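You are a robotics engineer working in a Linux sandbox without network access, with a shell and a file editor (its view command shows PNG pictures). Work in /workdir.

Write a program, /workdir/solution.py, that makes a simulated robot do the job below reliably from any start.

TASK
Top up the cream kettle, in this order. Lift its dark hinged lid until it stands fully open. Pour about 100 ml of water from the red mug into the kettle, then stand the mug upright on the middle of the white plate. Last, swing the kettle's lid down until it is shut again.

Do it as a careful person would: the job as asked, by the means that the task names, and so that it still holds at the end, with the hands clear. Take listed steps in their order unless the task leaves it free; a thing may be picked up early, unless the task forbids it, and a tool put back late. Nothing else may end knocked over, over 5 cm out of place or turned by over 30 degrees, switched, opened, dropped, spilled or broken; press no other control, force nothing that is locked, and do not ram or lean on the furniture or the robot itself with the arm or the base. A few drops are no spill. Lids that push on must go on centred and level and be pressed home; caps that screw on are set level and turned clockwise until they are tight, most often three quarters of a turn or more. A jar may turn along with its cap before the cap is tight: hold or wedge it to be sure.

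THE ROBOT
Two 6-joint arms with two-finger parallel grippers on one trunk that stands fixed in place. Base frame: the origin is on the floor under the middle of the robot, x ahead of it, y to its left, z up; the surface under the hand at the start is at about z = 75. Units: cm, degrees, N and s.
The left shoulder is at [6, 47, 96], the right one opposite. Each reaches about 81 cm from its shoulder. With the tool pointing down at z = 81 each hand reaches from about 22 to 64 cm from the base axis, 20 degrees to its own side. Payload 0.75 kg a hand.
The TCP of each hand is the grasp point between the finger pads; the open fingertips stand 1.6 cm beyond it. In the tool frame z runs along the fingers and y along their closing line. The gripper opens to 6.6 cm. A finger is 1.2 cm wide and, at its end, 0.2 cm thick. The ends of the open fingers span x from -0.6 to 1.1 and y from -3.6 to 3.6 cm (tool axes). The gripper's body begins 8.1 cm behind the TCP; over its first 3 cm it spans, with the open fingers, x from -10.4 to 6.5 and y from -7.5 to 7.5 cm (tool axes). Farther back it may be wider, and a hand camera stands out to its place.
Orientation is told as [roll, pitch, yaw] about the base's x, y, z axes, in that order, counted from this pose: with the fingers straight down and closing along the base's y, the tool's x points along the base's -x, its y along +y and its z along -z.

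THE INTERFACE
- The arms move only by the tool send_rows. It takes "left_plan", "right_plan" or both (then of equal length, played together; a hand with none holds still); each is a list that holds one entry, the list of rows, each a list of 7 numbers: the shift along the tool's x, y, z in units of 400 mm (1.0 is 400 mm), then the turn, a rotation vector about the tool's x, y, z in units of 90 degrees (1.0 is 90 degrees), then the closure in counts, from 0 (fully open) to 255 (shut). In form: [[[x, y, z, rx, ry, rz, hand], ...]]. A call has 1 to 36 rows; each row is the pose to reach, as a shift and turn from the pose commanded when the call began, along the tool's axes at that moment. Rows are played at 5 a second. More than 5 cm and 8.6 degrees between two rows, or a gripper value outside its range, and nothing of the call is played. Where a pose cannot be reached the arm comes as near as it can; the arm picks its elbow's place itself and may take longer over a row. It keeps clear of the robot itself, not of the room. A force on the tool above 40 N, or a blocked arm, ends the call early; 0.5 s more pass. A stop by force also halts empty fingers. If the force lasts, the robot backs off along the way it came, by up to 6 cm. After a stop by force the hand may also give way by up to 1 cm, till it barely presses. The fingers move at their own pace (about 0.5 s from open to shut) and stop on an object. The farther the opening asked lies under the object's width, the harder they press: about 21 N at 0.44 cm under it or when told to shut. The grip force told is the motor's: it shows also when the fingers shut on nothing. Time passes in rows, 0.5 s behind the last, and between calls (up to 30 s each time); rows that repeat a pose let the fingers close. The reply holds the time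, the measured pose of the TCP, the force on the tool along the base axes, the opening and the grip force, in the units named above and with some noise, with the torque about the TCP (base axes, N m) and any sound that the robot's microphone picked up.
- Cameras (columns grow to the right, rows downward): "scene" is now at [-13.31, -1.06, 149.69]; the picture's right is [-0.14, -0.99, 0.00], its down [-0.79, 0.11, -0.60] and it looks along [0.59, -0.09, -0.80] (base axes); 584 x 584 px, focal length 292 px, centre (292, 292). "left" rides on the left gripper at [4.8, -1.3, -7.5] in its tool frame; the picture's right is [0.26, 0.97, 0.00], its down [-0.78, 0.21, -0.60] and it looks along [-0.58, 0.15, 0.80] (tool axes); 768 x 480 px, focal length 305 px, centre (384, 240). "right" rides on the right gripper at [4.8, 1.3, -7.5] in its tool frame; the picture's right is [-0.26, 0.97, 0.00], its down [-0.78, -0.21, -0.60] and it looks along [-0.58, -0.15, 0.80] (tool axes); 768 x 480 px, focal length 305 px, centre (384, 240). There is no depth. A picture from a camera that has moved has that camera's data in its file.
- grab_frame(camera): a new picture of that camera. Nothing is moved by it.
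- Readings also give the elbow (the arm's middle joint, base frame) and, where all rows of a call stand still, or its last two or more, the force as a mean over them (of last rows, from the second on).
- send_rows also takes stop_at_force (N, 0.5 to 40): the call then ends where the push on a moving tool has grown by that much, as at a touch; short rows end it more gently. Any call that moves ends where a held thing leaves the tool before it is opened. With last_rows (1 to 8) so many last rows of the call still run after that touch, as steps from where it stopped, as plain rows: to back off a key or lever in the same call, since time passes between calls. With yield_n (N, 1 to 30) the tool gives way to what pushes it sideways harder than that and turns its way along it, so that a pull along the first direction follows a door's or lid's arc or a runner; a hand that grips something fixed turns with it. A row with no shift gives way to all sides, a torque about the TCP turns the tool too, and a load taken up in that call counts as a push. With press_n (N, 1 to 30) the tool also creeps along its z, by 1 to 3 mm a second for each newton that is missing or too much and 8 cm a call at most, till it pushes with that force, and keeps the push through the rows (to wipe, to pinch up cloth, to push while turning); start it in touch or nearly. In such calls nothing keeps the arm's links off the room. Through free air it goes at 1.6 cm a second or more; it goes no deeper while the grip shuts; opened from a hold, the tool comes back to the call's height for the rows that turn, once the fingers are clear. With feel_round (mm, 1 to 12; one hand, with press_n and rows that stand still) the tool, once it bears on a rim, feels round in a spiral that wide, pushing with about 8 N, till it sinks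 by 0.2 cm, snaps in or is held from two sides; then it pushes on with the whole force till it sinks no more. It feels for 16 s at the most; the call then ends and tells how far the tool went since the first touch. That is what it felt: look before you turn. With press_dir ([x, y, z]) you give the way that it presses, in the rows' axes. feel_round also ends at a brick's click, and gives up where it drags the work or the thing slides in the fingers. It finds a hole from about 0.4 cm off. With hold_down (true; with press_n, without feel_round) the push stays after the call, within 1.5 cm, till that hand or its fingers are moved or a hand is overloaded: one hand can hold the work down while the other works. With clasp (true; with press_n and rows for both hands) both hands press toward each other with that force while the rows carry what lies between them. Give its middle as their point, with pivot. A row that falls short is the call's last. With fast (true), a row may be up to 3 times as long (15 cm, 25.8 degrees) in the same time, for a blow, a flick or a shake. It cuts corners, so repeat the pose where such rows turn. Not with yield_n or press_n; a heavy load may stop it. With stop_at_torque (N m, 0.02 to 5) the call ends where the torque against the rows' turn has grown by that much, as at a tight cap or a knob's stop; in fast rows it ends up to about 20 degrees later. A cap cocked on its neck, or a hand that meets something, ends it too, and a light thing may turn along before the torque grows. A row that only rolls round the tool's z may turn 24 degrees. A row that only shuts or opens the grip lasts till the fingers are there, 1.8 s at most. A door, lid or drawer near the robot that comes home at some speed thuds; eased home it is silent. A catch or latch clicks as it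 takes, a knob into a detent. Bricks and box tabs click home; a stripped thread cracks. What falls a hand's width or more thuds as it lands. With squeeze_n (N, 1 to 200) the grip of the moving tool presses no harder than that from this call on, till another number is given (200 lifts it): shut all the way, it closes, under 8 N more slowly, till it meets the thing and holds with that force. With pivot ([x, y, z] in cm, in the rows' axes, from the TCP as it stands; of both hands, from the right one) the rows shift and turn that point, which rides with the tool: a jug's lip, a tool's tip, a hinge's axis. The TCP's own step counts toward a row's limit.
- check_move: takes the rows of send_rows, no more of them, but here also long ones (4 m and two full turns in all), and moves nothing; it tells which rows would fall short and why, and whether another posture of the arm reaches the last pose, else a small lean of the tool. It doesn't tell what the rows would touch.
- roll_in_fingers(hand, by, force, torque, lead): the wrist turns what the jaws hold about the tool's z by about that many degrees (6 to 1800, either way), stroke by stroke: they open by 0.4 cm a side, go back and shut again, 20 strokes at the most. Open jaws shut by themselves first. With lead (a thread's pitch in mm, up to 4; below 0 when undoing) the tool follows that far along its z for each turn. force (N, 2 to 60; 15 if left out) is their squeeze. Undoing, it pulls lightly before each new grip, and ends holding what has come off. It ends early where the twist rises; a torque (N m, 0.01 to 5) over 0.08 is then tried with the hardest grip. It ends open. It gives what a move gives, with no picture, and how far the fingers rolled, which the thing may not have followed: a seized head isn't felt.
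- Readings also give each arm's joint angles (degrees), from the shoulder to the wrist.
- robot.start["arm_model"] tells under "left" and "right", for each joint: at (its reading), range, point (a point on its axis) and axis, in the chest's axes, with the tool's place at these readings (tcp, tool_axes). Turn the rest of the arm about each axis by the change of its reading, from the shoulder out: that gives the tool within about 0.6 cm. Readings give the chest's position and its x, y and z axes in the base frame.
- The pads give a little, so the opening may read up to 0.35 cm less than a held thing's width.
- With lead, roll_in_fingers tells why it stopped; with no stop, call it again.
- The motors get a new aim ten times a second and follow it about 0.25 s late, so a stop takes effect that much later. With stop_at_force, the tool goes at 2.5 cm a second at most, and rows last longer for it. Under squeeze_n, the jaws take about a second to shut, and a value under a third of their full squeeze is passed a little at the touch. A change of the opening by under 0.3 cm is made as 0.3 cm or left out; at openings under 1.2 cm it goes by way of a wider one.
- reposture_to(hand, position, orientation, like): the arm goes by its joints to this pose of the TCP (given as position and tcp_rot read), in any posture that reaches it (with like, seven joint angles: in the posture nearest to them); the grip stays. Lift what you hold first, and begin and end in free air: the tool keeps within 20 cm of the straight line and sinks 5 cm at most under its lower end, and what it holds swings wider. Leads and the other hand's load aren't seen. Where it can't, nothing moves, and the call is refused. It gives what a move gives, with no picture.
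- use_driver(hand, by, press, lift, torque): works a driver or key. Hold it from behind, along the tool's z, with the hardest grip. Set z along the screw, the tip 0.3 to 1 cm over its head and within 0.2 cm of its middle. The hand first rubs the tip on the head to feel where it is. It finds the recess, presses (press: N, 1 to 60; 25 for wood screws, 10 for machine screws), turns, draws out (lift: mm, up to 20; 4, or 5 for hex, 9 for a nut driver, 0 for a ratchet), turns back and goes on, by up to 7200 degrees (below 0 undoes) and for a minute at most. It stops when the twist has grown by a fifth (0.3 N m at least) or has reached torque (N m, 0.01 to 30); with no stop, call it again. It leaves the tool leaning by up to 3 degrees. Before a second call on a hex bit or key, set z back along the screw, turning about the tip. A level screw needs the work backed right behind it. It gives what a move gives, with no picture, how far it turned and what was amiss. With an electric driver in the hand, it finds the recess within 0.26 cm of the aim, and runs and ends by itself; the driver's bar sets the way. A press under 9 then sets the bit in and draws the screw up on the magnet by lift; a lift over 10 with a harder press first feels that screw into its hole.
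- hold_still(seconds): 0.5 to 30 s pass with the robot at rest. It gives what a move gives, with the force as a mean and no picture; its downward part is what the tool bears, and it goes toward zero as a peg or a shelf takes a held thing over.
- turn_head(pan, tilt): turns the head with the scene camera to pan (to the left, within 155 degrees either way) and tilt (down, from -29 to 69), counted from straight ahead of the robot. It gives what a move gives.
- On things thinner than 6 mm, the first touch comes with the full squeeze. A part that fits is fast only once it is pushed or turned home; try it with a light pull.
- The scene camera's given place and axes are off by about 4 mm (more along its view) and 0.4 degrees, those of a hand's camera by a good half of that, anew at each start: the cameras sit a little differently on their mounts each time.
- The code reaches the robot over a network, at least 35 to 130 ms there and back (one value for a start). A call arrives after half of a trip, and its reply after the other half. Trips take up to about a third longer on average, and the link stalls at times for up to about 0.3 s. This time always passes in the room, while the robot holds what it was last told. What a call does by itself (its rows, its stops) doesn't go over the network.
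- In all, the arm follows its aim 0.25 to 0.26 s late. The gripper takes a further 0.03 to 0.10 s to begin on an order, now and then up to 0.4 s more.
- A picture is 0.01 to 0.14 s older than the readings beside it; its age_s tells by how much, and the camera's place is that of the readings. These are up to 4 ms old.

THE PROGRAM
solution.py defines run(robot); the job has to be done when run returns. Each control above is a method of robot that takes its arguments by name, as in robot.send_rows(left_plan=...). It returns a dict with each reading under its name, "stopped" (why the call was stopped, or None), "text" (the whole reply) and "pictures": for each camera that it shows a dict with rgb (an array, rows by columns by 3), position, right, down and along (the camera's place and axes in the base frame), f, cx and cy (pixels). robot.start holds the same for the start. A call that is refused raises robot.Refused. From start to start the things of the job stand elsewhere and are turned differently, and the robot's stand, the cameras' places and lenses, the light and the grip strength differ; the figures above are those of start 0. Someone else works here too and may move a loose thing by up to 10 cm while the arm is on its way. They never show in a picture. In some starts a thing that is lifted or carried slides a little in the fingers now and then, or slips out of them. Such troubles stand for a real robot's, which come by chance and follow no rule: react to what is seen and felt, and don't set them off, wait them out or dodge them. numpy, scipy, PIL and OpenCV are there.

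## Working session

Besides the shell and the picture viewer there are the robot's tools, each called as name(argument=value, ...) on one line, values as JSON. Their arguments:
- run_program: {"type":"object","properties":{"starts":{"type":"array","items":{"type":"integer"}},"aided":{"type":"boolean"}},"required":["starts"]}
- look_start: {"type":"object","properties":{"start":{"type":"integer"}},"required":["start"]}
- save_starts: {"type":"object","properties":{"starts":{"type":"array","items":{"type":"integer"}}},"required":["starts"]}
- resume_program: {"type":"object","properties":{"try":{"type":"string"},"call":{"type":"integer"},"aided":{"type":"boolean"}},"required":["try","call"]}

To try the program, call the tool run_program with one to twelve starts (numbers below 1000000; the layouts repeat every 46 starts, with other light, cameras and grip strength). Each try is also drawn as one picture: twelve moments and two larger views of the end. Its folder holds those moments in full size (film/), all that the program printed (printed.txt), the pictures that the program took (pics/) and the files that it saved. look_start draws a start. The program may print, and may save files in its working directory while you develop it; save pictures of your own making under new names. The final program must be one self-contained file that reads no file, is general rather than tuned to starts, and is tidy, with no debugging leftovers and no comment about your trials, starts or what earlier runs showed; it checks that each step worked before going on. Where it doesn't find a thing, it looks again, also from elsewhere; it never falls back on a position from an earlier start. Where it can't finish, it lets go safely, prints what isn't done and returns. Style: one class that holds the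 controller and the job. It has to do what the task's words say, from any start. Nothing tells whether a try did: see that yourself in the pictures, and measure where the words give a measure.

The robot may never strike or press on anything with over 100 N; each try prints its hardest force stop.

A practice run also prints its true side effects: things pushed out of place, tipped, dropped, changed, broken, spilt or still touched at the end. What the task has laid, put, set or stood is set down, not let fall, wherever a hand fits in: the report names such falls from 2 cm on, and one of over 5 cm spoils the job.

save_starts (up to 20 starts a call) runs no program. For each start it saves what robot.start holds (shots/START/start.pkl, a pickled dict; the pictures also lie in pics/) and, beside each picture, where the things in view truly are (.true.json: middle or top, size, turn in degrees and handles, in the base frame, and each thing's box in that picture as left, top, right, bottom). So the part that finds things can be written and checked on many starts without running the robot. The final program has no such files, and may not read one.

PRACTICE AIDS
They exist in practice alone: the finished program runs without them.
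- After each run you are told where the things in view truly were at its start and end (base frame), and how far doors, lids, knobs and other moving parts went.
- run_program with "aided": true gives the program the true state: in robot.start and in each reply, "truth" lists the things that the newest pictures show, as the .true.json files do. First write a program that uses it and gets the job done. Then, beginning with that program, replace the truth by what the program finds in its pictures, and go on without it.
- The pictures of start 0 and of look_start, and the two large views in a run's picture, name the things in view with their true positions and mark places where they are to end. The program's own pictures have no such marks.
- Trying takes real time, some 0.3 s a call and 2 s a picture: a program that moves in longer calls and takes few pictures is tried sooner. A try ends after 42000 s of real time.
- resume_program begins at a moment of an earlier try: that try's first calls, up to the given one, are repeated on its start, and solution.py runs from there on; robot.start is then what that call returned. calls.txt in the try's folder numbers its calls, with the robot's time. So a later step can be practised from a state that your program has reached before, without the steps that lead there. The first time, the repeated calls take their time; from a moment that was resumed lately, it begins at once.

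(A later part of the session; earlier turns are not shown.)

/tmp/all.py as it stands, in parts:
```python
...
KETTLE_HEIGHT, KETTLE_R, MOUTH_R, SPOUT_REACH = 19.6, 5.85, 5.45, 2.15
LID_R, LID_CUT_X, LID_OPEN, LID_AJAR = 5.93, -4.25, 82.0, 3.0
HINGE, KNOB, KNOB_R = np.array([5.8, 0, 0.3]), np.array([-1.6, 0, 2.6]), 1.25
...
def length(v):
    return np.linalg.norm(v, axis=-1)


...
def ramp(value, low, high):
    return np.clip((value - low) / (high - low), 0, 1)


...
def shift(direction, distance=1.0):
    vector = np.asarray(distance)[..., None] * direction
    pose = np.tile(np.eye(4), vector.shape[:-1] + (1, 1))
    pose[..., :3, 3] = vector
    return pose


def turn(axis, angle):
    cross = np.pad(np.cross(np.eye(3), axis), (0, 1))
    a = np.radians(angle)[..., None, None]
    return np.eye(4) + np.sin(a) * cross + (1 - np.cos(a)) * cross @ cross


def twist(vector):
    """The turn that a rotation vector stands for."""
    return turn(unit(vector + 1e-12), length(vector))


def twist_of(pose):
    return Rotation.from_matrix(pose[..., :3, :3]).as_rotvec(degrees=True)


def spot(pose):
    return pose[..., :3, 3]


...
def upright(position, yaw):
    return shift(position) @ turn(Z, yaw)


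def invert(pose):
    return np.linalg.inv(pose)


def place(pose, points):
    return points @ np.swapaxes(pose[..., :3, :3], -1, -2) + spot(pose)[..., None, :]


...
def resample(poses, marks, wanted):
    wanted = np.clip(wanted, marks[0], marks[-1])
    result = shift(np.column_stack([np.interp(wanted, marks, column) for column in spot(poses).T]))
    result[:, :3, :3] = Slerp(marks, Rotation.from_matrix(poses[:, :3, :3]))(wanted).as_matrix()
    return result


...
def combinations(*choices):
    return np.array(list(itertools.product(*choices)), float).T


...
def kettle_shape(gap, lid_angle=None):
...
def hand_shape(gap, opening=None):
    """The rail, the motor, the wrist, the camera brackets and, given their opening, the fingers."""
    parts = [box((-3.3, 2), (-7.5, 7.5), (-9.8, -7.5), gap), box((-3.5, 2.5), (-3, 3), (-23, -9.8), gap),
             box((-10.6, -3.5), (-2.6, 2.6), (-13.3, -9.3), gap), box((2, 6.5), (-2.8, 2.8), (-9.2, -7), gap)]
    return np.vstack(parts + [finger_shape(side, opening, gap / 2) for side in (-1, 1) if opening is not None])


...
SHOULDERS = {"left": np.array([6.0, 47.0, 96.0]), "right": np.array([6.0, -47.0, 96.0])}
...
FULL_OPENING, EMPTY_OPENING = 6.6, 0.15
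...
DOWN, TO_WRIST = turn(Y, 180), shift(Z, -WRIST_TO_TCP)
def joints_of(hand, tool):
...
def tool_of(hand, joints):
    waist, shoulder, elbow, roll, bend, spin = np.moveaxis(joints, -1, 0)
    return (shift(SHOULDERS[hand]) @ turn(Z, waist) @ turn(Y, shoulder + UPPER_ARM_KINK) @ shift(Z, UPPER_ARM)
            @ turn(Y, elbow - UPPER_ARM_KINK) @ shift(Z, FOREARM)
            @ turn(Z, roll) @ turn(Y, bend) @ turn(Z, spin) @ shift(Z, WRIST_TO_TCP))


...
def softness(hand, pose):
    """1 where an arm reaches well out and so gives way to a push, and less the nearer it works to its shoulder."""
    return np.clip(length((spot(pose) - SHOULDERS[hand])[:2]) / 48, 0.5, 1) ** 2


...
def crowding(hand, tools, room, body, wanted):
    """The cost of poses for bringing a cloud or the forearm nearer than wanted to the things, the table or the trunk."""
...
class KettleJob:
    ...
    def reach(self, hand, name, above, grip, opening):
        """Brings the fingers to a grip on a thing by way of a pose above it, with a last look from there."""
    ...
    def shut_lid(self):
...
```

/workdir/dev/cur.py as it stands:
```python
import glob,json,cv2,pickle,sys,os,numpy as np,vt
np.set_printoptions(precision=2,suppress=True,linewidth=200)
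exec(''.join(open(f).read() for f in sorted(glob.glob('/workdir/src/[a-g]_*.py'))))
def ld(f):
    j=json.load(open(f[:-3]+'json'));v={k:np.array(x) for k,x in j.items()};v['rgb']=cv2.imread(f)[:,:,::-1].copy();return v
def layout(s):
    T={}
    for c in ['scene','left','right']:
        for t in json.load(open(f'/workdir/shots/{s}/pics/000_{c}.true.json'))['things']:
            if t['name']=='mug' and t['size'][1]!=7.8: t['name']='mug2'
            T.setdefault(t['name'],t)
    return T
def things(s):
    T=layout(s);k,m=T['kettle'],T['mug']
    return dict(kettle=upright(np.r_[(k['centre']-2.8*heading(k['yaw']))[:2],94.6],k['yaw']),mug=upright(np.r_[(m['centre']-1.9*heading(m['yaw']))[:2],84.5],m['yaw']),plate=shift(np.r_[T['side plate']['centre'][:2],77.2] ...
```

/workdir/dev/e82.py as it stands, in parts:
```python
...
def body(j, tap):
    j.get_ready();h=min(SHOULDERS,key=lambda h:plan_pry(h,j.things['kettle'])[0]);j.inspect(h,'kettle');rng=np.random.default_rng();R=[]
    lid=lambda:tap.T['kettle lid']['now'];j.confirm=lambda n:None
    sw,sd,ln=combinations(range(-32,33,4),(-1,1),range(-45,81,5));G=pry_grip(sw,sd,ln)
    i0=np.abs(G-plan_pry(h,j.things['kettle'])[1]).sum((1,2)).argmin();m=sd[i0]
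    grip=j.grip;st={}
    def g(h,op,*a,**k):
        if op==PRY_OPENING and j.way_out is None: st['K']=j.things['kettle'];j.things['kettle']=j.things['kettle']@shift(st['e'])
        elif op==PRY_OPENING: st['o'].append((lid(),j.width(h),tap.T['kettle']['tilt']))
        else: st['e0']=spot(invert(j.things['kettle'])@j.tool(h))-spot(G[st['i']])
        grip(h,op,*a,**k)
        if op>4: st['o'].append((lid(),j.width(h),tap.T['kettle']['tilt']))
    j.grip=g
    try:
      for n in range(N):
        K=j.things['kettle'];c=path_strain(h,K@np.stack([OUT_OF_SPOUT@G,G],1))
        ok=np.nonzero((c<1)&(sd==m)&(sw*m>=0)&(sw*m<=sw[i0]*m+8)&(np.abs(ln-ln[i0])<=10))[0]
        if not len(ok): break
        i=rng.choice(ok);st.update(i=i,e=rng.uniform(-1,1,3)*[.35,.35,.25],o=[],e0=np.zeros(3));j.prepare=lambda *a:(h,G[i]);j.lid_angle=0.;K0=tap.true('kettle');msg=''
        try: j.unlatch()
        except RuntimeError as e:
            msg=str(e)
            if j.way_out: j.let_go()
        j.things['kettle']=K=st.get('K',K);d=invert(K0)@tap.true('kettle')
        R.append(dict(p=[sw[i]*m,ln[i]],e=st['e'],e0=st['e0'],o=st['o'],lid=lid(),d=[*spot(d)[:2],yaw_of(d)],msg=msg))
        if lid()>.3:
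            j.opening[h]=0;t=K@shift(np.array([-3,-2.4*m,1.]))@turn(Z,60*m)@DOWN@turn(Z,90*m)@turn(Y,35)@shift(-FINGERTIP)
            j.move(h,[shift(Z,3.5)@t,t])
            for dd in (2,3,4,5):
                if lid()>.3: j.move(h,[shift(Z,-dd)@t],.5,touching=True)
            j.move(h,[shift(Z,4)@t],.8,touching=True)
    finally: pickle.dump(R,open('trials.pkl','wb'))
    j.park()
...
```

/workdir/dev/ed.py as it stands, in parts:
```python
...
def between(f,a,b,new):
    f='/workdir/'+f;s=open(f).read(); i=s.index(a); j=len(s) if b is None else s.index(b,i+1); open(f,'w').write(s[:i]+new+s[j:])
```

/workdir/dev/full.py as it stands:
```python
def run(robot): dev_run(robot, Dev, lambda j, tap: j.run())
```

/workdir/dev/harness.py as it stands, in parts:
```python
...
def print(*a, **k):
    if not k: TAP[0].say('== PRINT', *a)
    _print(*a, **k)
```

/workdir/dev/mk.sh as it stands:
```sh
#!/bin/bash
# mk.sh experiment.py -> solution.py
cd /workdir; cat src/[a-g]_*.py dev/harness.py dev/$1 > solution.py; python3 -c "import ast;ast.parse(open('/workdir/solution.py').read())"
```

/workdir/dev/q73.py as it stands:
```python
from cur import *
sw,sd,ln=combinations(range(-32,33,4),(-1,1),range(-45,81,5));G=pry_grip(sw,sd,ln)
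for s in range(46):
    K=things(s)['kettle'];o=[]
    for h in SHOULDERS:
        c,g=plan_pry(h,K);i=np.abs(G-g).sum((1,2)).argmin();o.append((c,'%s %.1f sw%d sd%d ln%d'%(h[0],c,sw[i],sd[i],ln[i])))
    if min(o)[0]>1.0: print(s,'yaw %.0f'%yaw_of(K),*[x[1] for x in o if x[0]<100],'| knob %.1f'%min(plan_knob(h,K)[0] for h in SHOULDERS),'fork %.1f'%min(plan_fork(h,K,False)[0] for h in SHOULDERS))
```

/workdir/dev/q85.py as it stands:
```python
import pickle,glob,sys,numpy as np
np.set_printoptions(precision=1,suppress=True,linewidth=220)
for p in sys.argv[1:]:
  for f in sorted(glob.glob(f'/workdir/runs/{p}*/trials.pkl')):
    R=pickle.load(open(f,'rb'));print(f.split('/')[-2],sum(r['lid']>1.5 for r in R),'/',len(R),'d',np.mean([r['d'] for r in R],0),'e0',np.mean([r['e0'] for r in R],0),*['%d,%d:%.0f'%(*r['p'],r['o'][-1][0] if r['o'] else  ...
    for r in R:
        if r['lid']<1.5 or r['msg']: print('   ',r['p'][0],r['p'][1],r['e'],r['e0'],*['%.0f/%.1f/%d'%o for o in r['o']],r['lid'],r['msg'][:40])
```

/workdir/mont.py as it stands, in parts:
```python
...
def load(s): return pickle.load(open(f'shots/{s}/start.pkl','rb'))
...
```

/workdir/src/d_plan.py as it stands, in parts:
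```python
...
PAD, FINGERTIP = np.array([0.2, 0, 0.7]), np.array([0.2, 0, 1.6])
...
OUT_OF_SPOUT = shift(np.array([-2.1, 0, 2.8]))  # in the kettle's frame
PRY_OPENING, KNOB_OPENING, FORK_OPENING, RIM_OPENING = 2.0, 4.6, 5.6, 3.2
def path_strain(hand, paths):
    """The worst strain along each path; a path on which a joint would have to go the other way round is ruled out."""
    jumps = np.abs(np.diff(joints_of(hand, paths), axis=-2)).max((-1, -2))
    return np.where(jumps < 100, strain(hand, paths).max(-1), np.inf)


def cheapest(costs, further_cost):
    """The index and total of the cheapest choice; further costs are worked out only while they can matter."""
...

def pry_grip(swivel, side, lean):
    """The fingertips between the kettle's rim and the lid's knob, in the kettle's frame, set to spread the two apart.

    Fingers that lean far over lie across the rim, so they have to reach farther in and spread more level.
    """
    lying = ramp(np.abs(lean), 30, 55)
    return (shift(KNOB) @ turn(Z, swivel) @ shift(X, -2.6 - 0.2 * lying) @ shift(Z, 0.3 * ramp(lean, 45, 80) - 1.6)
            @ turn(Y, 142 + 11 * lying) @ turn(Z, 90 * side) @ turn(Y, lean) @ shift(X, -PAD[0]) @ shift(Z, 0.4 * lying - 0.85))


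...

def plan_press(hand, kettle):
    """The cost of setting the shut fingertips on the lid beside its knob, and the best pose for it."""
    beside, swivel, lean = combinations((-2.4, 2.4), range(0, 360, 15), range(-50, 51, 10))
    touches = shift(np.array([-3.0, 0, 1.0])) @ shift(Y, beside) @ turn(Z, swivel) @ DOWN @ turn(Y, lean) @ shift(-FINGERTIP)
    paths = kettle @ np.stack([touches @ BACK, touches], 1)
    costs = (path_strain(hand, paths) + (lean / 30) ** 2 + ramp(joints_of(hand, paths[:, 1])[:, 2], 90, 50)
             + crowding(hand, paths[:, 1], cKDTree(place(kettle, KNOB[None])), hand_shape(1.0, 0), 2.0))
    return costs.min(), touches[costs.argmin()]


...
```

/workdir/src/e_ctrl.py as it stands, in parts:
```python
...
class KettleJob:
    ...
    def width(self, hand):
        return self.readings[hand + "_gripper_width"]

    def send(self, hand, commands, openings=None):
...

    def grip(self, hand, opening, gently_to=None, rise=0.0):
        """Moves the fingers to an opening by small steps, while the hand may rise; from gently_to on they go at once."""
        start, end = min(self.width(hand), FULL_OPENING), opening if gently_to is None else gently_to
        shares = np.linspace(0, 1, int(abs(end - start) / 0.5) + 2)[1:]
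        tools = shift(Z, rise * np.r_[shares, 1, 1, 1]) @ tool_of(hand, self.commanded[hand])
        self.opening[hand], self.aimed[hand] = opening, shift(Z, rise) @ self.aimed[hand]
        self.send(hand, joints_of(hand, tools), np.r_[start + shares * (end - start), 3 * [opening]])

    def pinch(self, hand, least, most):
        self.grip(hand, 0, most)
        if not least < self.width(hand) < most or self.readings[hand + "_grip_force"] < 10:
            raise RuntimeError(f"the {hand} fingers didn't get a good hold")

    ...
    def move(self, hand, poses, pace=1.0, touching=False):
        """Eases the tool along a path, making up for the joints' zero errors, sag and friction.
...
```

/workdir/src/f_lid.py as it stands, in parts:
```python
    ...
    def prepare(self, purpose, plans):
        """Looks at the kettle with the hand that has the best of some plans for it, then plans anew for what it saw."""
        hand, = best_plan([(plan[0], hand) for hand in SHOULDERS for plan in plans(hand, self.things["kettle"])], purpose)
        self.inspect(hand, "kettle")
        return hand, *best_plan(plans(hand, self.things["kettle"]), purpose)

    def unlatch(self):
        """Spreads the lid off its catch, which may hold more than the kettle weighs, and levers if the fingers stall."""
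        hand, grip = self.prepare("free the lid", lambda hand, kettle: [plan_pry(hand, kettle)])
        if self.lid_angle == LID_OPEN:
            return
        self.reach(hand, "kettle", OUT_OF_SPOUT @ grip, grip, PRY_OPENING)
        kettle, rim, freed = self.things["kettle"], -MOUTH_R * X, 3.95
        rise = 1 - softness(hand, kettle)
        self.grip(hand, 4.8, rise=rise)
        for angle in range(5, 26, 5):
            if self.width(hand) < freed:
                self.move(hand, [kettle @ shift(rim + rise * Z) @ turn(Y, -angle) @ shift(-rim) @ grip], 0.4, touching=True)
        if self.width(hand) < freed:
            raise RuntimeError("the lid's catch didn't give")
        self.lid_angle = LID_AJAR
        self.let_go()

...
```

```bash
cd /workdir/dev; python3 q85.py 061
```

```text
061_start102 2 / 2 d [-0.  -0.1 -0.5] e0 [-0.1 -0.1  0.4] 24,70:8 24,75:8
061_start3 1 / 2 d [-0.1 -0.1  2.5] e0 [-0.  -0.   0.2] 0,80:-0 4,70:14
    -0.0 80.0 [ 0.3 -0.1 -0.1] [0. 0. 0.] -0/2.0/0 -0.0 the right fingers don't get to the kettl
061_start42 1 / 1 d [-0.1 -0.1 -1. ] e0 [-0.1 -0.   0.2] 0,55:5
061_start45 2 / 24 d [ 0.  -0.1  0.1] e0 [-0.1 -0.2  0.4] 16,80:8 20,75:0 20,75:0 20,80:0 24,70:-0 24,75:-0 24,75:-0 24,75:-0 24,80:-0 24,80:-0 24,80:-0 24,80:8 28,70:-0 28,70:-0 28,75:0 28,75:-0 28,75:-0 28,75:-0 28,80:-0 28,80:-0 28,80:-0 28,80:-0 28,80:-0 28,80:-0
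    28.0 80.0 [-0.2  0.2 -0.1] [-0.2 -0.6  0.5] -0/2.5/0 -0.0 the left arm was stopped: out of reach
    24.0 75.0 [-0.2 -0.1  0. ] [-0.1 -0.1  0.3] -0/2.4/0 -0.0 the left arm was stopped: out of reach
    24.0 80.0 [-0.3 -0.2 -0. ] [-0.1 -0.1  0.4] -0/2.4/0 -0.0 the left arm was stopped: out of reach
    28.0 80.0 [ 0.3 -0.1  0. ] [0. 0. 0.] -0/2.0/0 -0.0 the left fingers don't get to the kettle
    24.0 75.0 [0.1 0.2 0. ] [-0.1 -0.3  0.4] -0/2.5/0 -0.0 the left arm was stopped: out of reach
    28.0 80.0 [-0.2 -0.1  0. ] [-0.2 -0.4  0.9] -0/2.5/0 -0.0 the left arm was stopped: out of reach
    28.0 70.0 [-0.1  0.2  0.2] [-0.1 -0.2  0.5] -0/2.5/0 -0.0 the left arm was stopped: out of reach
    24.0 75.0 [-0.3  0.2 -0.2] [-0.2 -0.2  0.5] -0/2.5/0 -0.0 the left arm was stopped: out of reach
    28.0 75.0 [-0.3 -0.2  0.1] [-0.1 -0.1  0.1] 0/4.8/1 0/4.8/1 -0.0 
    24.0 70.0 [ 0.3 -0.3 -0.2] [-0.2 -0.3  0.3] -0/2.4/0 -0.0 the left arm was stopped: out of reach
    24.0 80.0 [-0.2  0.2 -0. ] [-0.1 -0.3  0.4] -0/2.5/0 -0.0 the left arm was stopped: out of reach
    28.0 75.0 [ 0.  -0.2  0. ] [-0.2 -0.2  0.9] -0/2.5/0 -0.0 the left arm was stopped: out of reach
    28.0 80.0 [0.3 0.1 0.1] [0. 0. 0.] -0/2.0/0 -0.0 the left fingers don't get to the kettle
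    28.0 70.0 [ 0.2 -0.3  0.2] [-0.1 -0.1  0.5] -0/2.4/0 -0.0 the left arm was stopped: out of reach
    20.0 75.0 [0.1 0.3 0.1] [-0.1 -0.3  0.3] 0/2.4/0 -0.0 the left arm was stopped: out of reach
    24.0 80.0 [-0.   0.  -0.2] [-0.2 -0.3  0.6] -0/2.4/0 -0.0 the left arm was stopped: out of reach
    28.0 75.0 [0.1 0.  0.1] [-0.2 -0.2  0.8] -0/2.4/0 -0.0 the left arm was stopped: out of reach
    28.0 75.0 [ 0.3  0.1 -0. ] [-0.3 -0.3  1. ] 2/4.7/0 2/4.7/0 -0/3.7/0 -0.0 the left arm was stopped: stopped in row
    20.0 75.0 [-0.1  0.3  0. ] [-0.  -0.2  0.5] 0/2.4/0 -0.0 the left arm was stopped: out of reach
    28.0 80.0 [-0.3  0.2  0.2] [-0.1 -0.4  0.3] -0/2.5/0 -0.0 the left arm was stopped: out of reach
    28.0 80.0 [-0.3 -0.2  0.2] [-0.  -0.3  0.2] -0/2.5/0 -0.0 the left arm was stopped: out of reach
    20.0 80.0 [-0.3 -0.3  0.1] [-0.1 -0.2  0.4] 0/4.6/0 0/4.6/0 -0.0 
```

```bash
cd /workdir/dev; cat > q86.py <<'E'
from cur import *
import re
for f in sorted(sum((glob.glob(f'/workdir/runs/{p}*/log.pkl') for p in sys.argv[1:]),[])):
    L=pickle.load(open(f,'rb'));k=0
    for n,(t,x) in enumerate(L):
        if 'out of reach' in x.get('text',''):
            h=[h for h in SHOULDERS if h+'_plan' in x['args']][0];k+=1
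            if k<3: print(f.split('/')[-2],n,t,x[h+'_joint angles'],x['job']['commanded'][h].round(0),re.findall(r'[^\n]*out of reach[^\n]*',x['text'])[0][:330])
    print(f.split('/')[-2],k)
E
python3 q86.py 061 060; grep -n "" ../runs/061_start42/dev.txt | sed -n 44,56p | cut -c1-140
```

```text
060_start36 0
060_start45 0
061_start102 54 body>move [22.3, 33.3, 0.0, 58.7, 1.8, 51.8, 174.0] [  -8.   48.   54.  -77.   57. -111.] left hand out of reach, approached as far as the arm can: row 13 (row 13: joint 6 at its end (1 is at the shoulder); short by 2.4 cm and 3.0 degrees)
061_start102 1
061_start3 57 body>move [43.3, 47.9, 0.0, 50.7, 37.1, 17.6, 175.5] [ 40.  49.  51.  76.  20. 136.] right hand out of reach, approached as far as the arm can: row 5 (row 5: joint 6 at its end (1 is at the shoulder); short by 0.3 cm and 2.0 degrees)
061_start3 1
061_start42 39 body>move [26.3, 16.0, 0.0, 89.8, 15.1, 38.2, 174.4] [ -12.   37.   68.  -63.   71. -116.] left hand out of reach, approached as far as the arm can: row 12 (row 12: joint 6 at its end (1 is at the shoulder); short by 0.7 cm and 6.0 degrees)
061_start42 1
061_start45 41 unlatch>g>grip [8.7, 45.2, 0.0, 72.1, 90.1, 76.5, 89.2] [-11.  46.  73. -90.  77. -90.] left hand out of reach, approached as far as the arm can: row 1 (row 1: the arm can't take that pose from this posture; short by 0.0 cm and 4.0 degrees)
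061_start45 55 unlatch>g>grip [8.6, 47.6, 0.0, 64.1, 81.9, 80.7, 95.6] [ -9.  48.  64. -81.  81. -97.] left hand out of reach, approached as far as the arm can: row 1 (row 1: the arm can't take that pose from this posture; short by 0.0 cm and 3.0 degrees)
061_start45 17
44:34 reach>settle>move l t 94.0 [55.5 18.4 96.5] e [0.7 1.  0.8] F [-2  2  8] w 1.99 | lid -0.0 K [47.8,15.0,84.8] -163.0 0 M [32.7,-8.6,79
45:35 reach>settle>move l t 95.0 [55.5 18.4 96.4] e [0.7 1.  0.8] F [-11   4   9] w 1.91 | lid -0.0 K [47.8,15.0,84.8] -163.0 0 M [32.7,-8.6
46:36 unlatch>g>grip l t 98.0 [55.6 18.5 97.1] e [0.9 1.1 1.5] F [5 1 4] w 4.64 | lid 5.4 K [47.8,15.2,84.8] -164.0 0 M [32.7,-8.6,79.7] -10
47:37 let_go>g>grip l t 100.6 [55.5 18.5 96.8] e [0.8 1.1 1.2] F [-4  0  2] w 1.95 | lid 2.8 K [47.8,15.2,84.8] -164.0 0 M [32.7,-8.6,79.7] 
48:38 unlatch>let_go>move l t 102.2 [57.3 19.2 98.4] e [ 0.4  1.  -0.7] F [-20   3  -3] w 1.95 | lid 2.8 K [47.8,15.2,84.8] -164.0 0 M [32.7
49:39 body>move l t 105.2 [53.6 19.8 99.2] e [2.  1.1 2.3] F [18 -6  2] w 0.0 | lid 2.8 K [47.8,15.2,84.8] -164.0 0 M [32.7,-8.6,79.7] -109.
50:40 body>move l t 106.0 [53.5 19.8 99. ] e [ 0.4  1.  -0.2] F [-1  1  3] w 0.0 | lid 2.8 K [47.8,15.2,84.8] -164.0 0 M [32.7,-8.6,79.7] -1
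51:Traceback (most recent call last):
52:  File "solution.py", line 1498, in dev_run
53:    job = make(tap); tap.job = job; body(job, tap)
54:                                    ~~~~^^^^^^^^^^
55:  File "solution.py", line 1572, in body
56:    j.move(h,[shift(Z,3.5)@t,t])
```

```bash
cd /workdir/dev; cat > q87.py <<'E'
from cur import *
L=pickle.load(open('/workdir/runs/061_start45/log.pkl','rb'));h='left'
def meas(x,h):
    roll,pitch,yaw=x[h+'_tcp_rot'];return upright(x[h+'_position'],yaw)@turn(Y,pitch)@turn(X,roll)@DOWN
for n in list(range(33,44))+list(range(50,57)):
    t,x=L[n]
    if 'left_plan' not in x['args']: print(n,t);continue
    r=np.array(x['args']['left_plan'][0]);c=tool_of(h,x['job']['commanded'][h])@shift(r[-1,:3]*40)@twist(r[-1,3:6]*90);d=invert(c)@meas(x,h)
    print(n,t,len(r),'cmd',joints_of(h,c).round(1),'lag',(joints_of(h,meas(x,h))-joints_of(h,c)).round(1),'%.1f cm %.1f deg'%(length(spot(d)),length(twist_of(d))),'OOR'*('out of reach' in x['text']))
print(L[41][1]['text'][:420]);print(np.array(L[41][1]['args']['left_plan'][0][:2]).tolist())
E
python3 q87.py; python3 q86.py 03 04 05 | grep -v ' 0$' | cut -c1-330
```

```text
33 unlatch>reach>locate
34 reach>g>grip 13 cmd [ -9.7  46.3  64.4 -88.7  76.4 -96.4] lag [ 0.1  0.3 -0.5  1.1 -0.2 -0.4] 0.5 cm 1.0 deg 
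35 reach>settle>move 3 cmd [ -9.7  43.9  67.7 -89.4  75.8 -93.4] lag [ 0.1  2.6 -0.7  1.4 -0.1 -0.7] 2.7 cm 2.8 deg 
36 reach>settle>move 2 cmd [ -9.4  43.5  67.9 -89.7  76.4 -93.1] lag [-0.   2.7 -0.7  1.4 -0.4 -0.9] 2.8 cm 3.1 deg 
37 reach>settle>move 4 cmd [ -9.1  42.6  73.2 -90.6  76.5 -88.4] lag [ 0.5  1.9 -0.5  0.4 -0.4  0.2] 1.9 cm 1.6 deg 
38 reach>settle>move 3 cmd [ -9.8  45.3  72.  -89.   76.6 -89.5] lag [ 1.2 -0.5  0.2 -0.4 -0.5  0.6] 1.4 cm 1.9 deg 
39 reach>settle>move 3 cmd [-10.4  45.8  72.6 -88.9  76.6 -89.9] lag [ 1.7 -0.9 -0.6 -0.1 -0.6  0.7] 2.2 cm 3.1 deg 
40 reach>settle>move 2 cmd [-10.6  46.2  73.  -89.6  76.7 -90. ] lag [ 1.9 -1.1 -0.8 -0.3 -0.5  0.8] 2.7 cm 3.6 deg 
41 unlatch>g>grip 9 cmd [-10.6  46.2  73.  -89.6  76.7 -90. ] lag [ 1.9 -1.1 -0.8 -0.5 -0.2  0.7] 2.7 cm 3.5 deg OOR
42 unlatch>g>grip
43 let_go>g>grip 5 cmd [ -8.7  45.2  72.1 -90.1  76.5 -89.3] lag [ 0.1  0.2 -0.1 -0.1  0.   0.4] 0.1 cm 0.3 deg 
50 reach>settle>move 2 cmd [  -8.7   46.    58.7  -81.6   80.8 -100.1] lag [-0.2  2.9  0.1  0.4  0.1  0.2] 3.1 cm 2.9 deg 
51 reach>settle>move 4 cmd [ -8.5  45.   64.4 -82.   80.2 -95.4] lag [-0.1  2.7 -0.4  0.2  0.2  0. ] 2.5 cm 2.3 deg 
52 reach>settle>move 2 cmd [ -8.8  46.1  64.5 -81.2  80.6 -95.9] lag [ 0.2  1.3 -0.1 -0.6 -0.4  0.8] 1.1 cm 0.9 deg 
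53 reach>settle>move 2 cmd [ -8.9  47.8  63.5 -80.9  80.9 -96.5] lag [ 0.3 -0.2  0.6 -0.8 -0.5  1. ] 0.3 cm 1.1 deg 
54 reach>settle>move 2 cmd [ -8.9  48.   63.6 -80.8  80.9 -96.7] lag [ 0.4 -0.4  0.4 -0.9 -0.5  1.2] 0.6 cm 1.6 deg 
55 unlatch>g>grip 9 cmd [ -8.9  48.   63.6 -80.8  80.9 -96.7] lag [ 0.4 -0.4  0.3 -1.1 -0.2  1.1] 0.7 cm 1.6 deg OOR
56 unlatch>g>grip
time_s: 112.7
left_position: [58.71, 19.27, 97.03]
left_tcp_rot: [76.3, 63.4, 171.1]
left_force: [-6.2, 0.7, 1.0]
left_mean force: [-6.54, 0.83, 0.4]
left_moment: [-0.13, 0.0, -0.07]
left_gripper_width: 2.55
left_grip_force: 0.1
left_joint angles: [8.7, 45.2, 0.0, 72.1, 90.1, 76.5, 89.2]
left_elbow: [31.2, 43.09, 112.91]
left hand out of reach, approached as far as the arm can: row 1 (row 1: the arm can't take that p
[[0.0, 1.9984014443252818e-16, 0.0, -1.3351678962102277e-17, -2.923957454372249e-17, -6.619236662969141e-17, 158.4090909090909], [0.0, 1.9984014443252818e-16, 0.0, -1.3351678962102277e-17, -2.923957454372249e-17, -6.619236662969141e-17, 140.63636363636363]]
031_start48 37 open_lid>unlatch>grip [51.0, 48.3, 0.0, 51.8, -11.6, 18.1, -121.0] [  51.   49.   53.  -11.   19. -121.] right hand out of reach, approached as far as the arm can: row 1 (row 1: the arm can't take that pose from this posture; short by 0.0 cm and 3.0 degrees)
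031_start48 1Traceback (most recent call last):
  File "/workdir/dev/q86.py", line 7, in <module>
    h=[h for h in SHOULDERS if h+'_plan' in x['args']][0];k+=1
                                            ~^^^^^^^^
KeyError: 'args'
```

```bash
cd /workdir; cat > solution.py <<'E'
import re
import numpy as np
def run(robot):
    def go(tag,rows):
        r=robot.send_rows(left_plan=[rows]);print(tag,r['time_s'],r['left_position'],r['left_gripper_width'],re.findall(r'short by[^)]*',r['text']))
    go('still',[[0]*6+[178]]*3)
    for d in (.1,.03,.01,.001,0):
        go(f'open {d}',[[d*k/40,0,0,0,0,0,c] for k,c in ((1,158),(1,158))])
        go(f'shut {d}',[[-d*k/40,0,0,0,0,0,c] for k,c in ((1,178),(1,178))])
E
```

```text
(no output)
```

resume_program(try="061_start45", call=40)

```text
start 45: the program ran to its end; ended at 127 s after 11 calls; force stops 0; side effects: kettle lid is still touched; picture: runs/062_start45/film.png
truly, at the start (base frame, cm): kettle lid middle [52.9, 18.4, 94.9], turned to -0.0 degrees (shut 0.0, open 82.0); mug middle [29.9, -14.5, 79.7], turned 156.0 degrees; kettle middle [50.3, 19.5, 84.8], turned 158.0 degrees; side plate middle [30.8, -39.7, 76.1], turned 8.0 degrees; teaspoon middle [35.0, 65.0, 75.7], turned -90.0 degrees
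truly, at the end (base frame, cm): kettle lid middle [53.0, 18.8, 94.9], turned to 0.0 degrees (shut 0.0, open 82.0); mug middle [29.9, -14.5, 79.7], turned 156.0 degrees; kettle middle [50.3, 19.8, 84.8], turned 160.0 degrees; side plate middle [30.8, -39.7, 76.1], turned 8.0 degrees; lid middle [57.0, 37.0, 85.3], turned -80.0 degrees; kettle switch middle [51.4, 29.7, 77.2], turned to 0.0 degrees (shut 0.0, open 14.0); mug middle [73.9, 11.3, 79.8], turned -20.0 degrees; salt drum lid middle [81.5, 25.5, 92.8], turned -65.0 degrees; choc spread jar middle [57.0, 37.0, 80.5], turned -80.0 degrees; salt drum middle [81.5, 25.5, 84.0], turned -65.0 degrees; kitchen scale tare button middle [60.8, 49.9, 76.9], slid to -0.0 (shut 0.0, open 0.2); chocolate-smeared mug middle [89.5, 5.8, 79.8], turned -39.0 degrees; steel mixing bowl middle [77.6, -13.5, 80.2], turned -90.0 degrees; kitchen scale middle [69.0, 56.0, 75.9], turned -86.0 degrees
truly, parts that move: kettle lid turns from 0 (shut) to 82 (open) degrees: -0 at the start, -0 to -0 on the way, 0 at the end; dial turns from 0 (shut) to 355 (open) degrees: 0 at the start, 0 to 0 on the way, 0 at the end; kettle switch turns from 0 (shut) to 14 (open) degrees: -0 at the start, -0 to -0 on the way, 0 at the end; kitchen scale tare button slides from 0 (shut) to 2 (open) mm: -0 at the start, -0 to -0 on the way, -0 at the end
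still 111.9 [58.76, 19.26, 96.94] 2.04 []
open 0.1 113.4 [58.64, 19.22, 97.05] 2.48 []
shut 0.1 114.5 [58.75, 19.23, 96.97] 2.04 []
open 0.03 116.7 [58.71, 19.23, 97.05] 2.48 []
shut 0.03 118.0 [58.72, 19.22, 97.03] 2.07 []
open 0.01 120.1 [58.74, 19.26, 97.04] 2.52 []
shut 0.01 121.3 [58.75, 19.19, 97.05] 2.07 []
open 0.001 123.0 [58.81, 19.28, 97.06] 2.55 ['short by 0.0 cm and 5.0 degrees']
shut 0.001 124.2 [58.84, 19.33, 97.06] 2.0 []
open 0 125.5 [58.84, 19.33, 97.06] 2.52 []
shut 0 126.5 [58.86, 19.36, 97.07] 2.04 []
```

```bash
cd /workdir/dev; cat > _e.py <<'E'
from ed import *
between('src/d_plan.py','def pry_grip','def plan_press','''def pry_path(swivel, side, lean):
    """The fingertips between the kettle's rim and the lid's knob, in the kettle's frame, set to spread the two apart.

    They enter, bear on the rim, then lever ever more about it. Fingers that lean far over lie across the rim, so they
    come in higher, spread more level and have to be pressed down on it.
    """
    lying, rim = ramp(np.abs(lean), 30, 55), shift(X, -MOUTH_R)
    grip = (shift(KNOB) @ turn(Z, swivel) @ shift(X, -2.6 - 0.2 * lying) @ shift(Z, -1.6) @ turn(Y, 142 + 11 * lying)
            @ turn(Z, 90 * side) @ turn(Y, lean) @ shift(X, -PAD[0]) @ shift(Z, 0.3 * lying - 0.85))
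    levered = [rim @ turn(Y, -7 * lying - angle) @ invert(rim) @ grip for angle in range(0, 26, 5)]
    return np.stack([shift(Z, 0.55 * lying) @ grip, shift(Z, -0.4 * lying) @ grip, *levered], -3)


def plan_pry(hand, kettle):
    """The cost of prying the lid off its catch, and the best path for it."""
    swivel, side, lean = combinations(range(-32, 33, 4), (-1, 1), range(-45, 81, 5))
    paths = pry_path(swivel, side, lean)
    costs = path_strain(hand, kettle @ np.concatenate([OUT_OF_SPOUT @ paths[:, :1], paths[:, :3]], 1))
    costs += (swivel / 13) ** 2 + (lean / 45) ** 2
    room, body = cKDTree(place(kettle, kettle_shape(0.7)[0])), hand_shape(2.0)
    index, cost = cheapest(costs, lambda i: crowding(hand, kettle @ paths[i, 0], room, body, 2.5))
    return cost, paths[index]


''')
between('src/f_lid.py','        hand, grip = self.prepare("free the lid"','        if self.width(hand) < freed:\n            raise','''        hand, (entered, pressed, spread, *levered) = self.prepare("free the lid", lambda hand, kettle: [plan_pry(hand, kettle)])
        if self.lid_angle == LID_OPEN:
            return
        self.reach(hand, "kettle", OUT_OF_SPOUT @ entered, entered, PRY_OPENING)
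        kettle, freed = self.things["kettle"], 3.95
        raised = shift(Z, 1 - softness(hand, kettle)) @ kettle
        self.move(hand, [kettle @ pressed], 0.4, touching=True)
        self.grip(hand, 4.8, goal=raised @ spread)
        for pose in levered:
            if self.width(hand) < freed:
                self.move(hand, [raised @ pose], 0.4, touching=True)
''')
between('src/e_ctrl.py','    def grip(','    def pinch','''    def grip(self, hand, opening, gently_to=None, goal=None):
        """Moves the fingers to an opening by small steps, from gently_to on at once; the hand may go to a goal meanwhile."""
        start, end = min(self.width(hand), FULL_OPENING), opening if gently_to is None else gently_to
        shares = np.linspace(0, 1, int(abs(end - start) / 0.5) + 2)[1:]
        ends = np.array([self.aimed[hand], self.aimed[hand] if goal is None else goal])
        joints = joints_of(hand, resample(ends, [0, 1], np.r_[0, shares, 1, 1, 1]))
        self.opening[hand], self.aimed[hand] = opening, ends[1]
        self.send(hand, self.commanded[hand] + joints[1:] - joints[0], np.r_[start + shares * (end - start), 3 * [opening]])

''')
s=open('e82.py').read()
s=s.replace("G=pry_grip(sw,sd,ln)","PP=pry_path(sw,sd,ln);G=PP[:,0]").replace("plan_pry(h,j.things['kettle'])[1])","plan_pry(h,j.things['kettle'])[1][0])").replace("(h,G[i])","(h,PP[i])")
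s=s.replace("t=K@shift(np.array([-3,-2.4*m,1.]))@turn(Z,60*m)@DOWN@turn(Z,90*m)@turn(Y,35)@shift(-FINGERTIP)","t=K@shift(np.array([-3,-2.4*m,1.]))@turn(Z,sw[i]+20*m)@DOWN@turn(Z,90*m)@turn(Y,50)@shift(-FINGERTIP)").replace("N=24","N=16")
open('e82.py','w').write(s)
E
python3 _e.py; sed -i 's/G=pry_grip(sw,sd,ln)/G=pry_path(sw,sd,ln)[:,0]/' q73.py q41.py; sed -i 's/np.abs(G-g)/np.abs(G-g[0])/; s/>1.0:/>3.0:/' q73.py; python3 q73.py; sed -i "s/    for r in R:/    for r in [r for r in R if r['lid']<1.5 or r['msg']][:6]:/" q85.py; ./mk.sh e82.py
```

```text
10 yaw -173 l 4.7 sw16 sd1 ln80 | knob 0.9 fork inf
34 yaw 175 l 3.3 sw8 sd1 ln75 | knob 0.1 fork inf
36 yaw 162 l 4.8 sw16 sd1 ln80 | knob 0.5 fork inf
37 yaw 154 l 5.7 sw-20 sd-1 ln80 | knob 0.8 fork inf
45 yaw 158 l 5.6 sw20 sd1 ln80 | knob 0.6 fork inf
```

run_program(starts=[102,3,45,42], aided=true)

```text
start 102: the program ran to its end; ended at 244 s after 108 calls; force stops 0; side effects: none; picture: runs/063_start102/film.png
truly, at the start (base frame, cm): kettle lid middle [61.9, 18.9, 94.9], turned to -0.0 degrees (shut 0.0, open 82.0); mug middle [37.5, -3.7, 79.7], turned -166.0 degrees; kettle middle [59.1, 18.6, 84.8], turned -173.0 degrees; side plate middle [33.9, -23.0, 76.1], turned -89.0 degrees
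truly, at the end (base frame, cm): kettle lid middle [62.7, 19.6, 94.9], turned to -0.0 degrees (shut 0.0, open 82.0); mug middle [37.5, -3.7, 79.7], turned -166.0 degrees; kettle middle [59.9, 19.8, 84.8], turned 176.0 degrees; side plate middle [33.9, -23.0, 76.1], turned -89.0 degrees; lid middle [62.0, 47.0, 85.3], turned -80.0 degrees; teaspoon middle [40.0, 75.0, 75.7], turned -90.0 degrees
truly, parts that move: kettle lid turns from 0 (shut) to 82 (open) degrees: -0 at the start, -0 to 14.1 on the way, -0 at the end; kettle switch turns from 0 (shut) to 14 (open) degrees: -0 at the start, -0 to -0 on the way, 0 at the end

start 3: the program ran to its end; ended at 133 s after 48 calls; force stops 0; side effects: none; picture: runs/063_start3/film.png
truly, at the start (base frame, cm): kettle lid middle [52.4, 11.2, 94.9], turned to -0.0 degrees (shut 0.0, open 82.0); mug middle [32.0, -16.0, 79.7], turned 93.0 degrees; kettle middle [50.1, 12.8, 84.8], turned 146.0 degrees; side plate middle [30.0, -34.0, 76.1], turned 94.0 degrees; teaspoon middle [35.0, 60.0, 75.7], turned -90.0 degrees
truly, at the end (base frame, cm): kettle lid middle [52.4, 11.3, 95.2], turned to 2.9 degrees (shut 0.0, open 82.0); mug middle [32.0, -16.0, 79.7], turned 93.0 degrees; kettle middle [50.1, 12.8, 84.8], turned 147.0 degrees; side plate middle [30.0, -34.0, 76.1], turned 94.0 degrees; mug middle [73.9, 6.3, 79.8], turned -20.0 degrees; kettle switch middle [53.3, 22.2, 77.2], turned to 0.0 degrees (shut 0.0, open 14.0); lid middle [57.0, 32.0, 85.3], turned -80.0 degrees; salt drum lid middle [81.4, 20.5, 92.8], turned -65.0 degrees; choc spread jar middle [57.0, 32.0, 80.5], turned -80.0 degrees; salt drum middle [81.4, 20.5, 84.0], turned -65.0 degrees; steel mixing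 bowl middle [77.6, -18.5, 80.2], turned -90.0 degrees; chocolate-smeared mug middle [89.5, 0.8, 79.8], turned -39.0 degrees; teaspoon middle [35.0, 60.0, 75.7], turned -90.0 degrees; checked tea towel middle [67.9, -25.7, 75.2], its own corners [[62.0, -44.5, 75.1], [61.9, -44.4, 75.3], [87.4, -28.5, 75.3], [87.5, -28.6, 75.1]], 51% lying open; dial middle [55.0, 69.5, 79.8], turned to 0.0 degrees (shut 0.0, open 355.0)
truly, parts that move: kettle lid turns from 0 (shut) to 82 (open) degrees: -0 at the start, -0 to 11.7 on the way, 2.9 at the end; dial turns from 0 (shut) to 355 (open) degrees: 0 at the start, 0 to 0 on the way, 0 at the end; kettle switch turns from 0 (shut) to 14 (open) degrees: -0 at the start, -0 to -0 on the way, 0 at the end
~~~~~~^^^^^^^^^^^^^^^^
  File "solution.py", line 946, in send
    raise RuntimeError(f"the {hand} arm was stopped: {stopped or 'out of reach'}")
RuntimeError: the right arm was stopped: out of reach

start 45: the program ran to its end; ended at 236 s after 92 calls; force stops 0; side effects: none; picture: runs/063_start45/film.png
truly, at the start (base frame, cm): kettle lid middle [52.9, 18.4, 94.9], turned to -0.0 degrees (shut 0.0, open 82.0); mug middle [29.9, -14.5, 79.7], turned 156.0 degrees; kettle middle [50.3, 19.5, 84.8], turned 158.0 degrees; side plate middle [30.8, -39.7, 76.1], turned 8.0 degrees; teaspoon middle [35.0, 65.0, 75.7], turned -90.0 degrees
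truly, at the end (base frame, cm): kettle lid middle [51.8, 17.8, 94.9], turned to -0.0 degrees (shut 0.0, open 82.0); mug middle [29.9, -14.5, 79.7], turned 156.0 degrees; kettle middle [49.6, 19.5, 84.8], turned 143.0 degrees; side plate middle [30.8, -39.7, 76.1], turned 8.0 degrees; teaspoon middle [35.0, 65.0, 75.7], turned -90.0 degrees; lid middle [57.0, 37.0, 85.3], turned -80.0 degrees
truly, parts that move: kettle lid turns from 0 (shut) to 82 (open) degrees: -0 at the start, -0 to 11.7 on the way, -0 at the end; dial turns from 0 (shut) to 355 (open) degrees: 0 at the start, 0 to 0 on the way, 0 at the end; kettle switch turns from 0 (shut) to 14 (open) degrees: -0 at the start, -0 to -0 on the way, 0 at the end

start 42: the program ran to its end; ended at 537 s after 248 calls; force stops 0; side effects: none; picture: runs/063_start42/film.png
truly, at the start (base frame, cm): kettle lid middle [50.5, 15.7, 94.9], turned to -0.0 degrees (shut 0.0, open 82.0); mug middle [32.7, -8.6, 79.7], turned -109.0 degrees; kettle middle [47.8, 15.0, 84.8], turned -163.0 degrees; side plate middle [36.0, -36.9, 76.1], turned -178.0 degrees; teaspoon middle [35.0, 65.0, 75.7], turned -90.0 degrees
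truly, at the end (base frame, cm): kettle lid middle [51.3, 17.2, 94.9], turned to -0.0 degrees (shut 0.0, open 82.0); mug middle [32.7, -8.6, 79.7], turned -109.0 degrees; kettle middle [48.5, 17.1, 84.8], turned -177.0 degrees; side plate middle [36.0, -36.9, 76.1], turned -178.0 degrees; teaspoon middle [35.0, 65.0, 75.7], turned -90.0 degrees; lid middle [57.0, 37.0, 85.3], turned -80.0 degrees
truly, parts that move: kettle lid turns from 0 (shut) to 82 (open) degrees: -0 at the start, -0 to 10.9 on the way, -0 at the end; dial turns from 0 (shut) to 355 (open) degrees: 0 at the start, 0 to 0 on the way, 0 at the end; kettle switch turns from 0 (shut) to 14 (open) degrees: -0 at the start, -0 to -0 on the way, 0 at the end; kitchen scale tare button slides from 0 (shut) to 2 (open) mm: -0 at the start, -0 to -0 on the way, -0 at the end
```

```bash
cd /workdir/dev; python3 q85.py 063
```

```text
063_start102 5 / 5 d [-0.2 -0.1 -2.2] e0 [-0.2 -0.2  0.1] 20,75:7 20,75:10 20,80:14 24,75:10 24,80:12
063_start3 1 / 1 d [ 0. -0.  1.] e0 [-0.3 -0.   0.5] 0,75:12
063_start42 16 / 16 d [-0.1 -0.1 -0.9] e0 [-0.1  0.1 -0.4] 0,55:6 4,55:9 4,55:7 4,55:9 8,40:10 8,45:9 8,50:11 8,50:8 8,55:7 8,55:8 12,45:10 12,50:10 12,50:6 12,55:9 12,55:7 12,55:9
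063_start45 3 / 4 d [ 0.2  0.3 -3.7] e0 [-0.2 -0.2  0.3] 24,75:9 28,75:12 28,80:2 28,80:11
    28.0 80.0 [0.3 0.3 0.2] [-0.2 -0.3  0.7] 2/4.8/0 2/4.8/0 -0.0 
```

```bash
cd /workdir/dev; python3 - <<'E'
s=open('e82.py').read()
i=s.index("            j.opening[h]=0;t=");k=s.index("    finally")
s=s[:i]+"            j.clicked=False;j.lid_angle=LID_AJAR;j.prepare=lambda *a:(h,plan_press(h,K)[1]);p=j.park;j.park=lambda:None\n            try: j.shut_lid()\n            except RuntimeError as e: print(e)\n            j.park=p\n"+s[k:]
s=s.replace("N=16","N=12").replace("        else: st['e0']","        elif op>4: st['e0']")
open('e83.py','w').write(s)
E
./mk.sh e83.py
```

```text
(no output)
```

run_program(starts=[3,34], aided=true)

```text
start 3: the program ran to its end; ended at 281 s after 118 calls; force stops 0; side effects: none; picture: runs/064_start3/film.png
truly, at the start (base frame, cm): kettle lid middle [52.4, 11.2, 94.9], turned to -0.0 degrees (shut 0.0, open 82.0); mug middle [32.0, -16.0, 79.7], turned 93.0 degrees; kettle middle [50.1, 12.8, 84.8], turned 146.0 degrees; side plate middle [30.0, -34.0, 76.1], turned 94.0 degrees; teaspoon middle [35.0, 60.0, 75.7], turned -90.0 degrees
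truly, at the end (base frame, cm): kettle lid middle [53.0, 11.6, 94.9], turned to -0.0 degrees (shut 0.0, open 82.0); mug middle [32.0, -16.0, 79.7], turned 93.0 degrees; kettle middle [50.5, 12.8, 84.8], turned 157.0 degrees; side plate middle [30.0, -34.0, 76.1], turned 94.0 degrees; teaspoon middle [35.0, 60.0, 75.7], turned -90.0 degrees; dial middle [55.0, 69.5, 79.8], turned to 0.0 degrees (shut 0.0, open 355.0); lid middle [57.0, 32.0, 85.3], turned -80.0 degrees
truly, parts that move: kettle lid turns from 0 (shut) to 82 (open) degrees: -0 at the start, -0 to 16.5 on the way, -0 at the end; dial turns from 0 (shut) to 355 (open) degrees: 0 at the start, 0 to 0 on the way, 0 at the end; kettle switch turns from 0 (shut) to 14 (open) degrees: -0 at the start, -0 to -0 on the way, 0 at the end
the right arm was stopped: out of reach

start 34: the program ran to its end; ended at 349 s after 146 calls; force stops 0; side effects: none; picture: runs/064_start34/film.png
truly, at the start (base frame, cm): kettle lid middle [54.2, 23.0, 94.9], turned to -0.0 degrees (shut 0.0, open 82.0); mug middle [36.3, -5.4, 79.7], turned -55.0 degrees; kettle middle [51.4, 23.3, 84.8], turned 175.0 degrees; side plate middle [30.7, -31.6, 76.1], turned -83.0 degrees
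truly, at the end (base frame, cm): kettle lid middle [55.5, 24.0, 94.9], turned to -0.0 degrees (shut 0.0, open 82.0); mug middle [36.3, -5.4, 79.7], turned -55.0 degrees; kettle middle [52.9, 25.0, 84.8], turned 160.0 degrees; side plate middle [30.7, -31.6, 76.1], turned -83.0 degrees; lid middle [57.0, 42.0, 85.3], turned -80.0 degrees; teaspoon middle [35.0, 70.0, 75.7], turned -90.0 degrees; choc spread jar middle [57.0, 42.0, 80.5], turned -80.0 degrees
truly, parts that move: kettle lid turns from 0 (shut) to 82 (open) degrees: -0 at the start, -0 to 15.9 on the way, -0 at the end; kettle switch turns from 0 (shut) to 14 (open) degrees: -0 at the start, -0 to -0 on the way, 0 at the end; kitchen scale tare button slides from 0 (shut) to 2 (open) mm: -0 at the start, -0 to -0 on the way, -0 at the end
```

```bash
cd /workdir/dev; python3 q85.py 064
```

```text
064_start3 3 / 3 d [-0.1 -0.2  3.7] e0 [-0.1 -0.   0.1] 4,70:15 4,70:15 4,80:16
064_start34 5 / 5 d [-0.2 -0.2 -3. ] e0 [-0.1 -0.1  0.1] 12,80:16 12,80:12 16,70:8 16,75:16 16,80:14
```

```bash
cd /workdir/dev; python3 q86.py 064 | cut -c1-400; ./mk.sh full.py
```

```text
064_start3 115 shut_lid>let_go>move [47.4, 61.6, 0.0, 11.0, 4.8, 56.4, -3.0] [47. 56. 30.  6. 43. -5.] right hand out of reach, approached as far as the arm can: row 6 (row 6: the arm is stretched; short by 0.9 cm and 0.0 degrees)
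064_start3 1
064_start34 0
```

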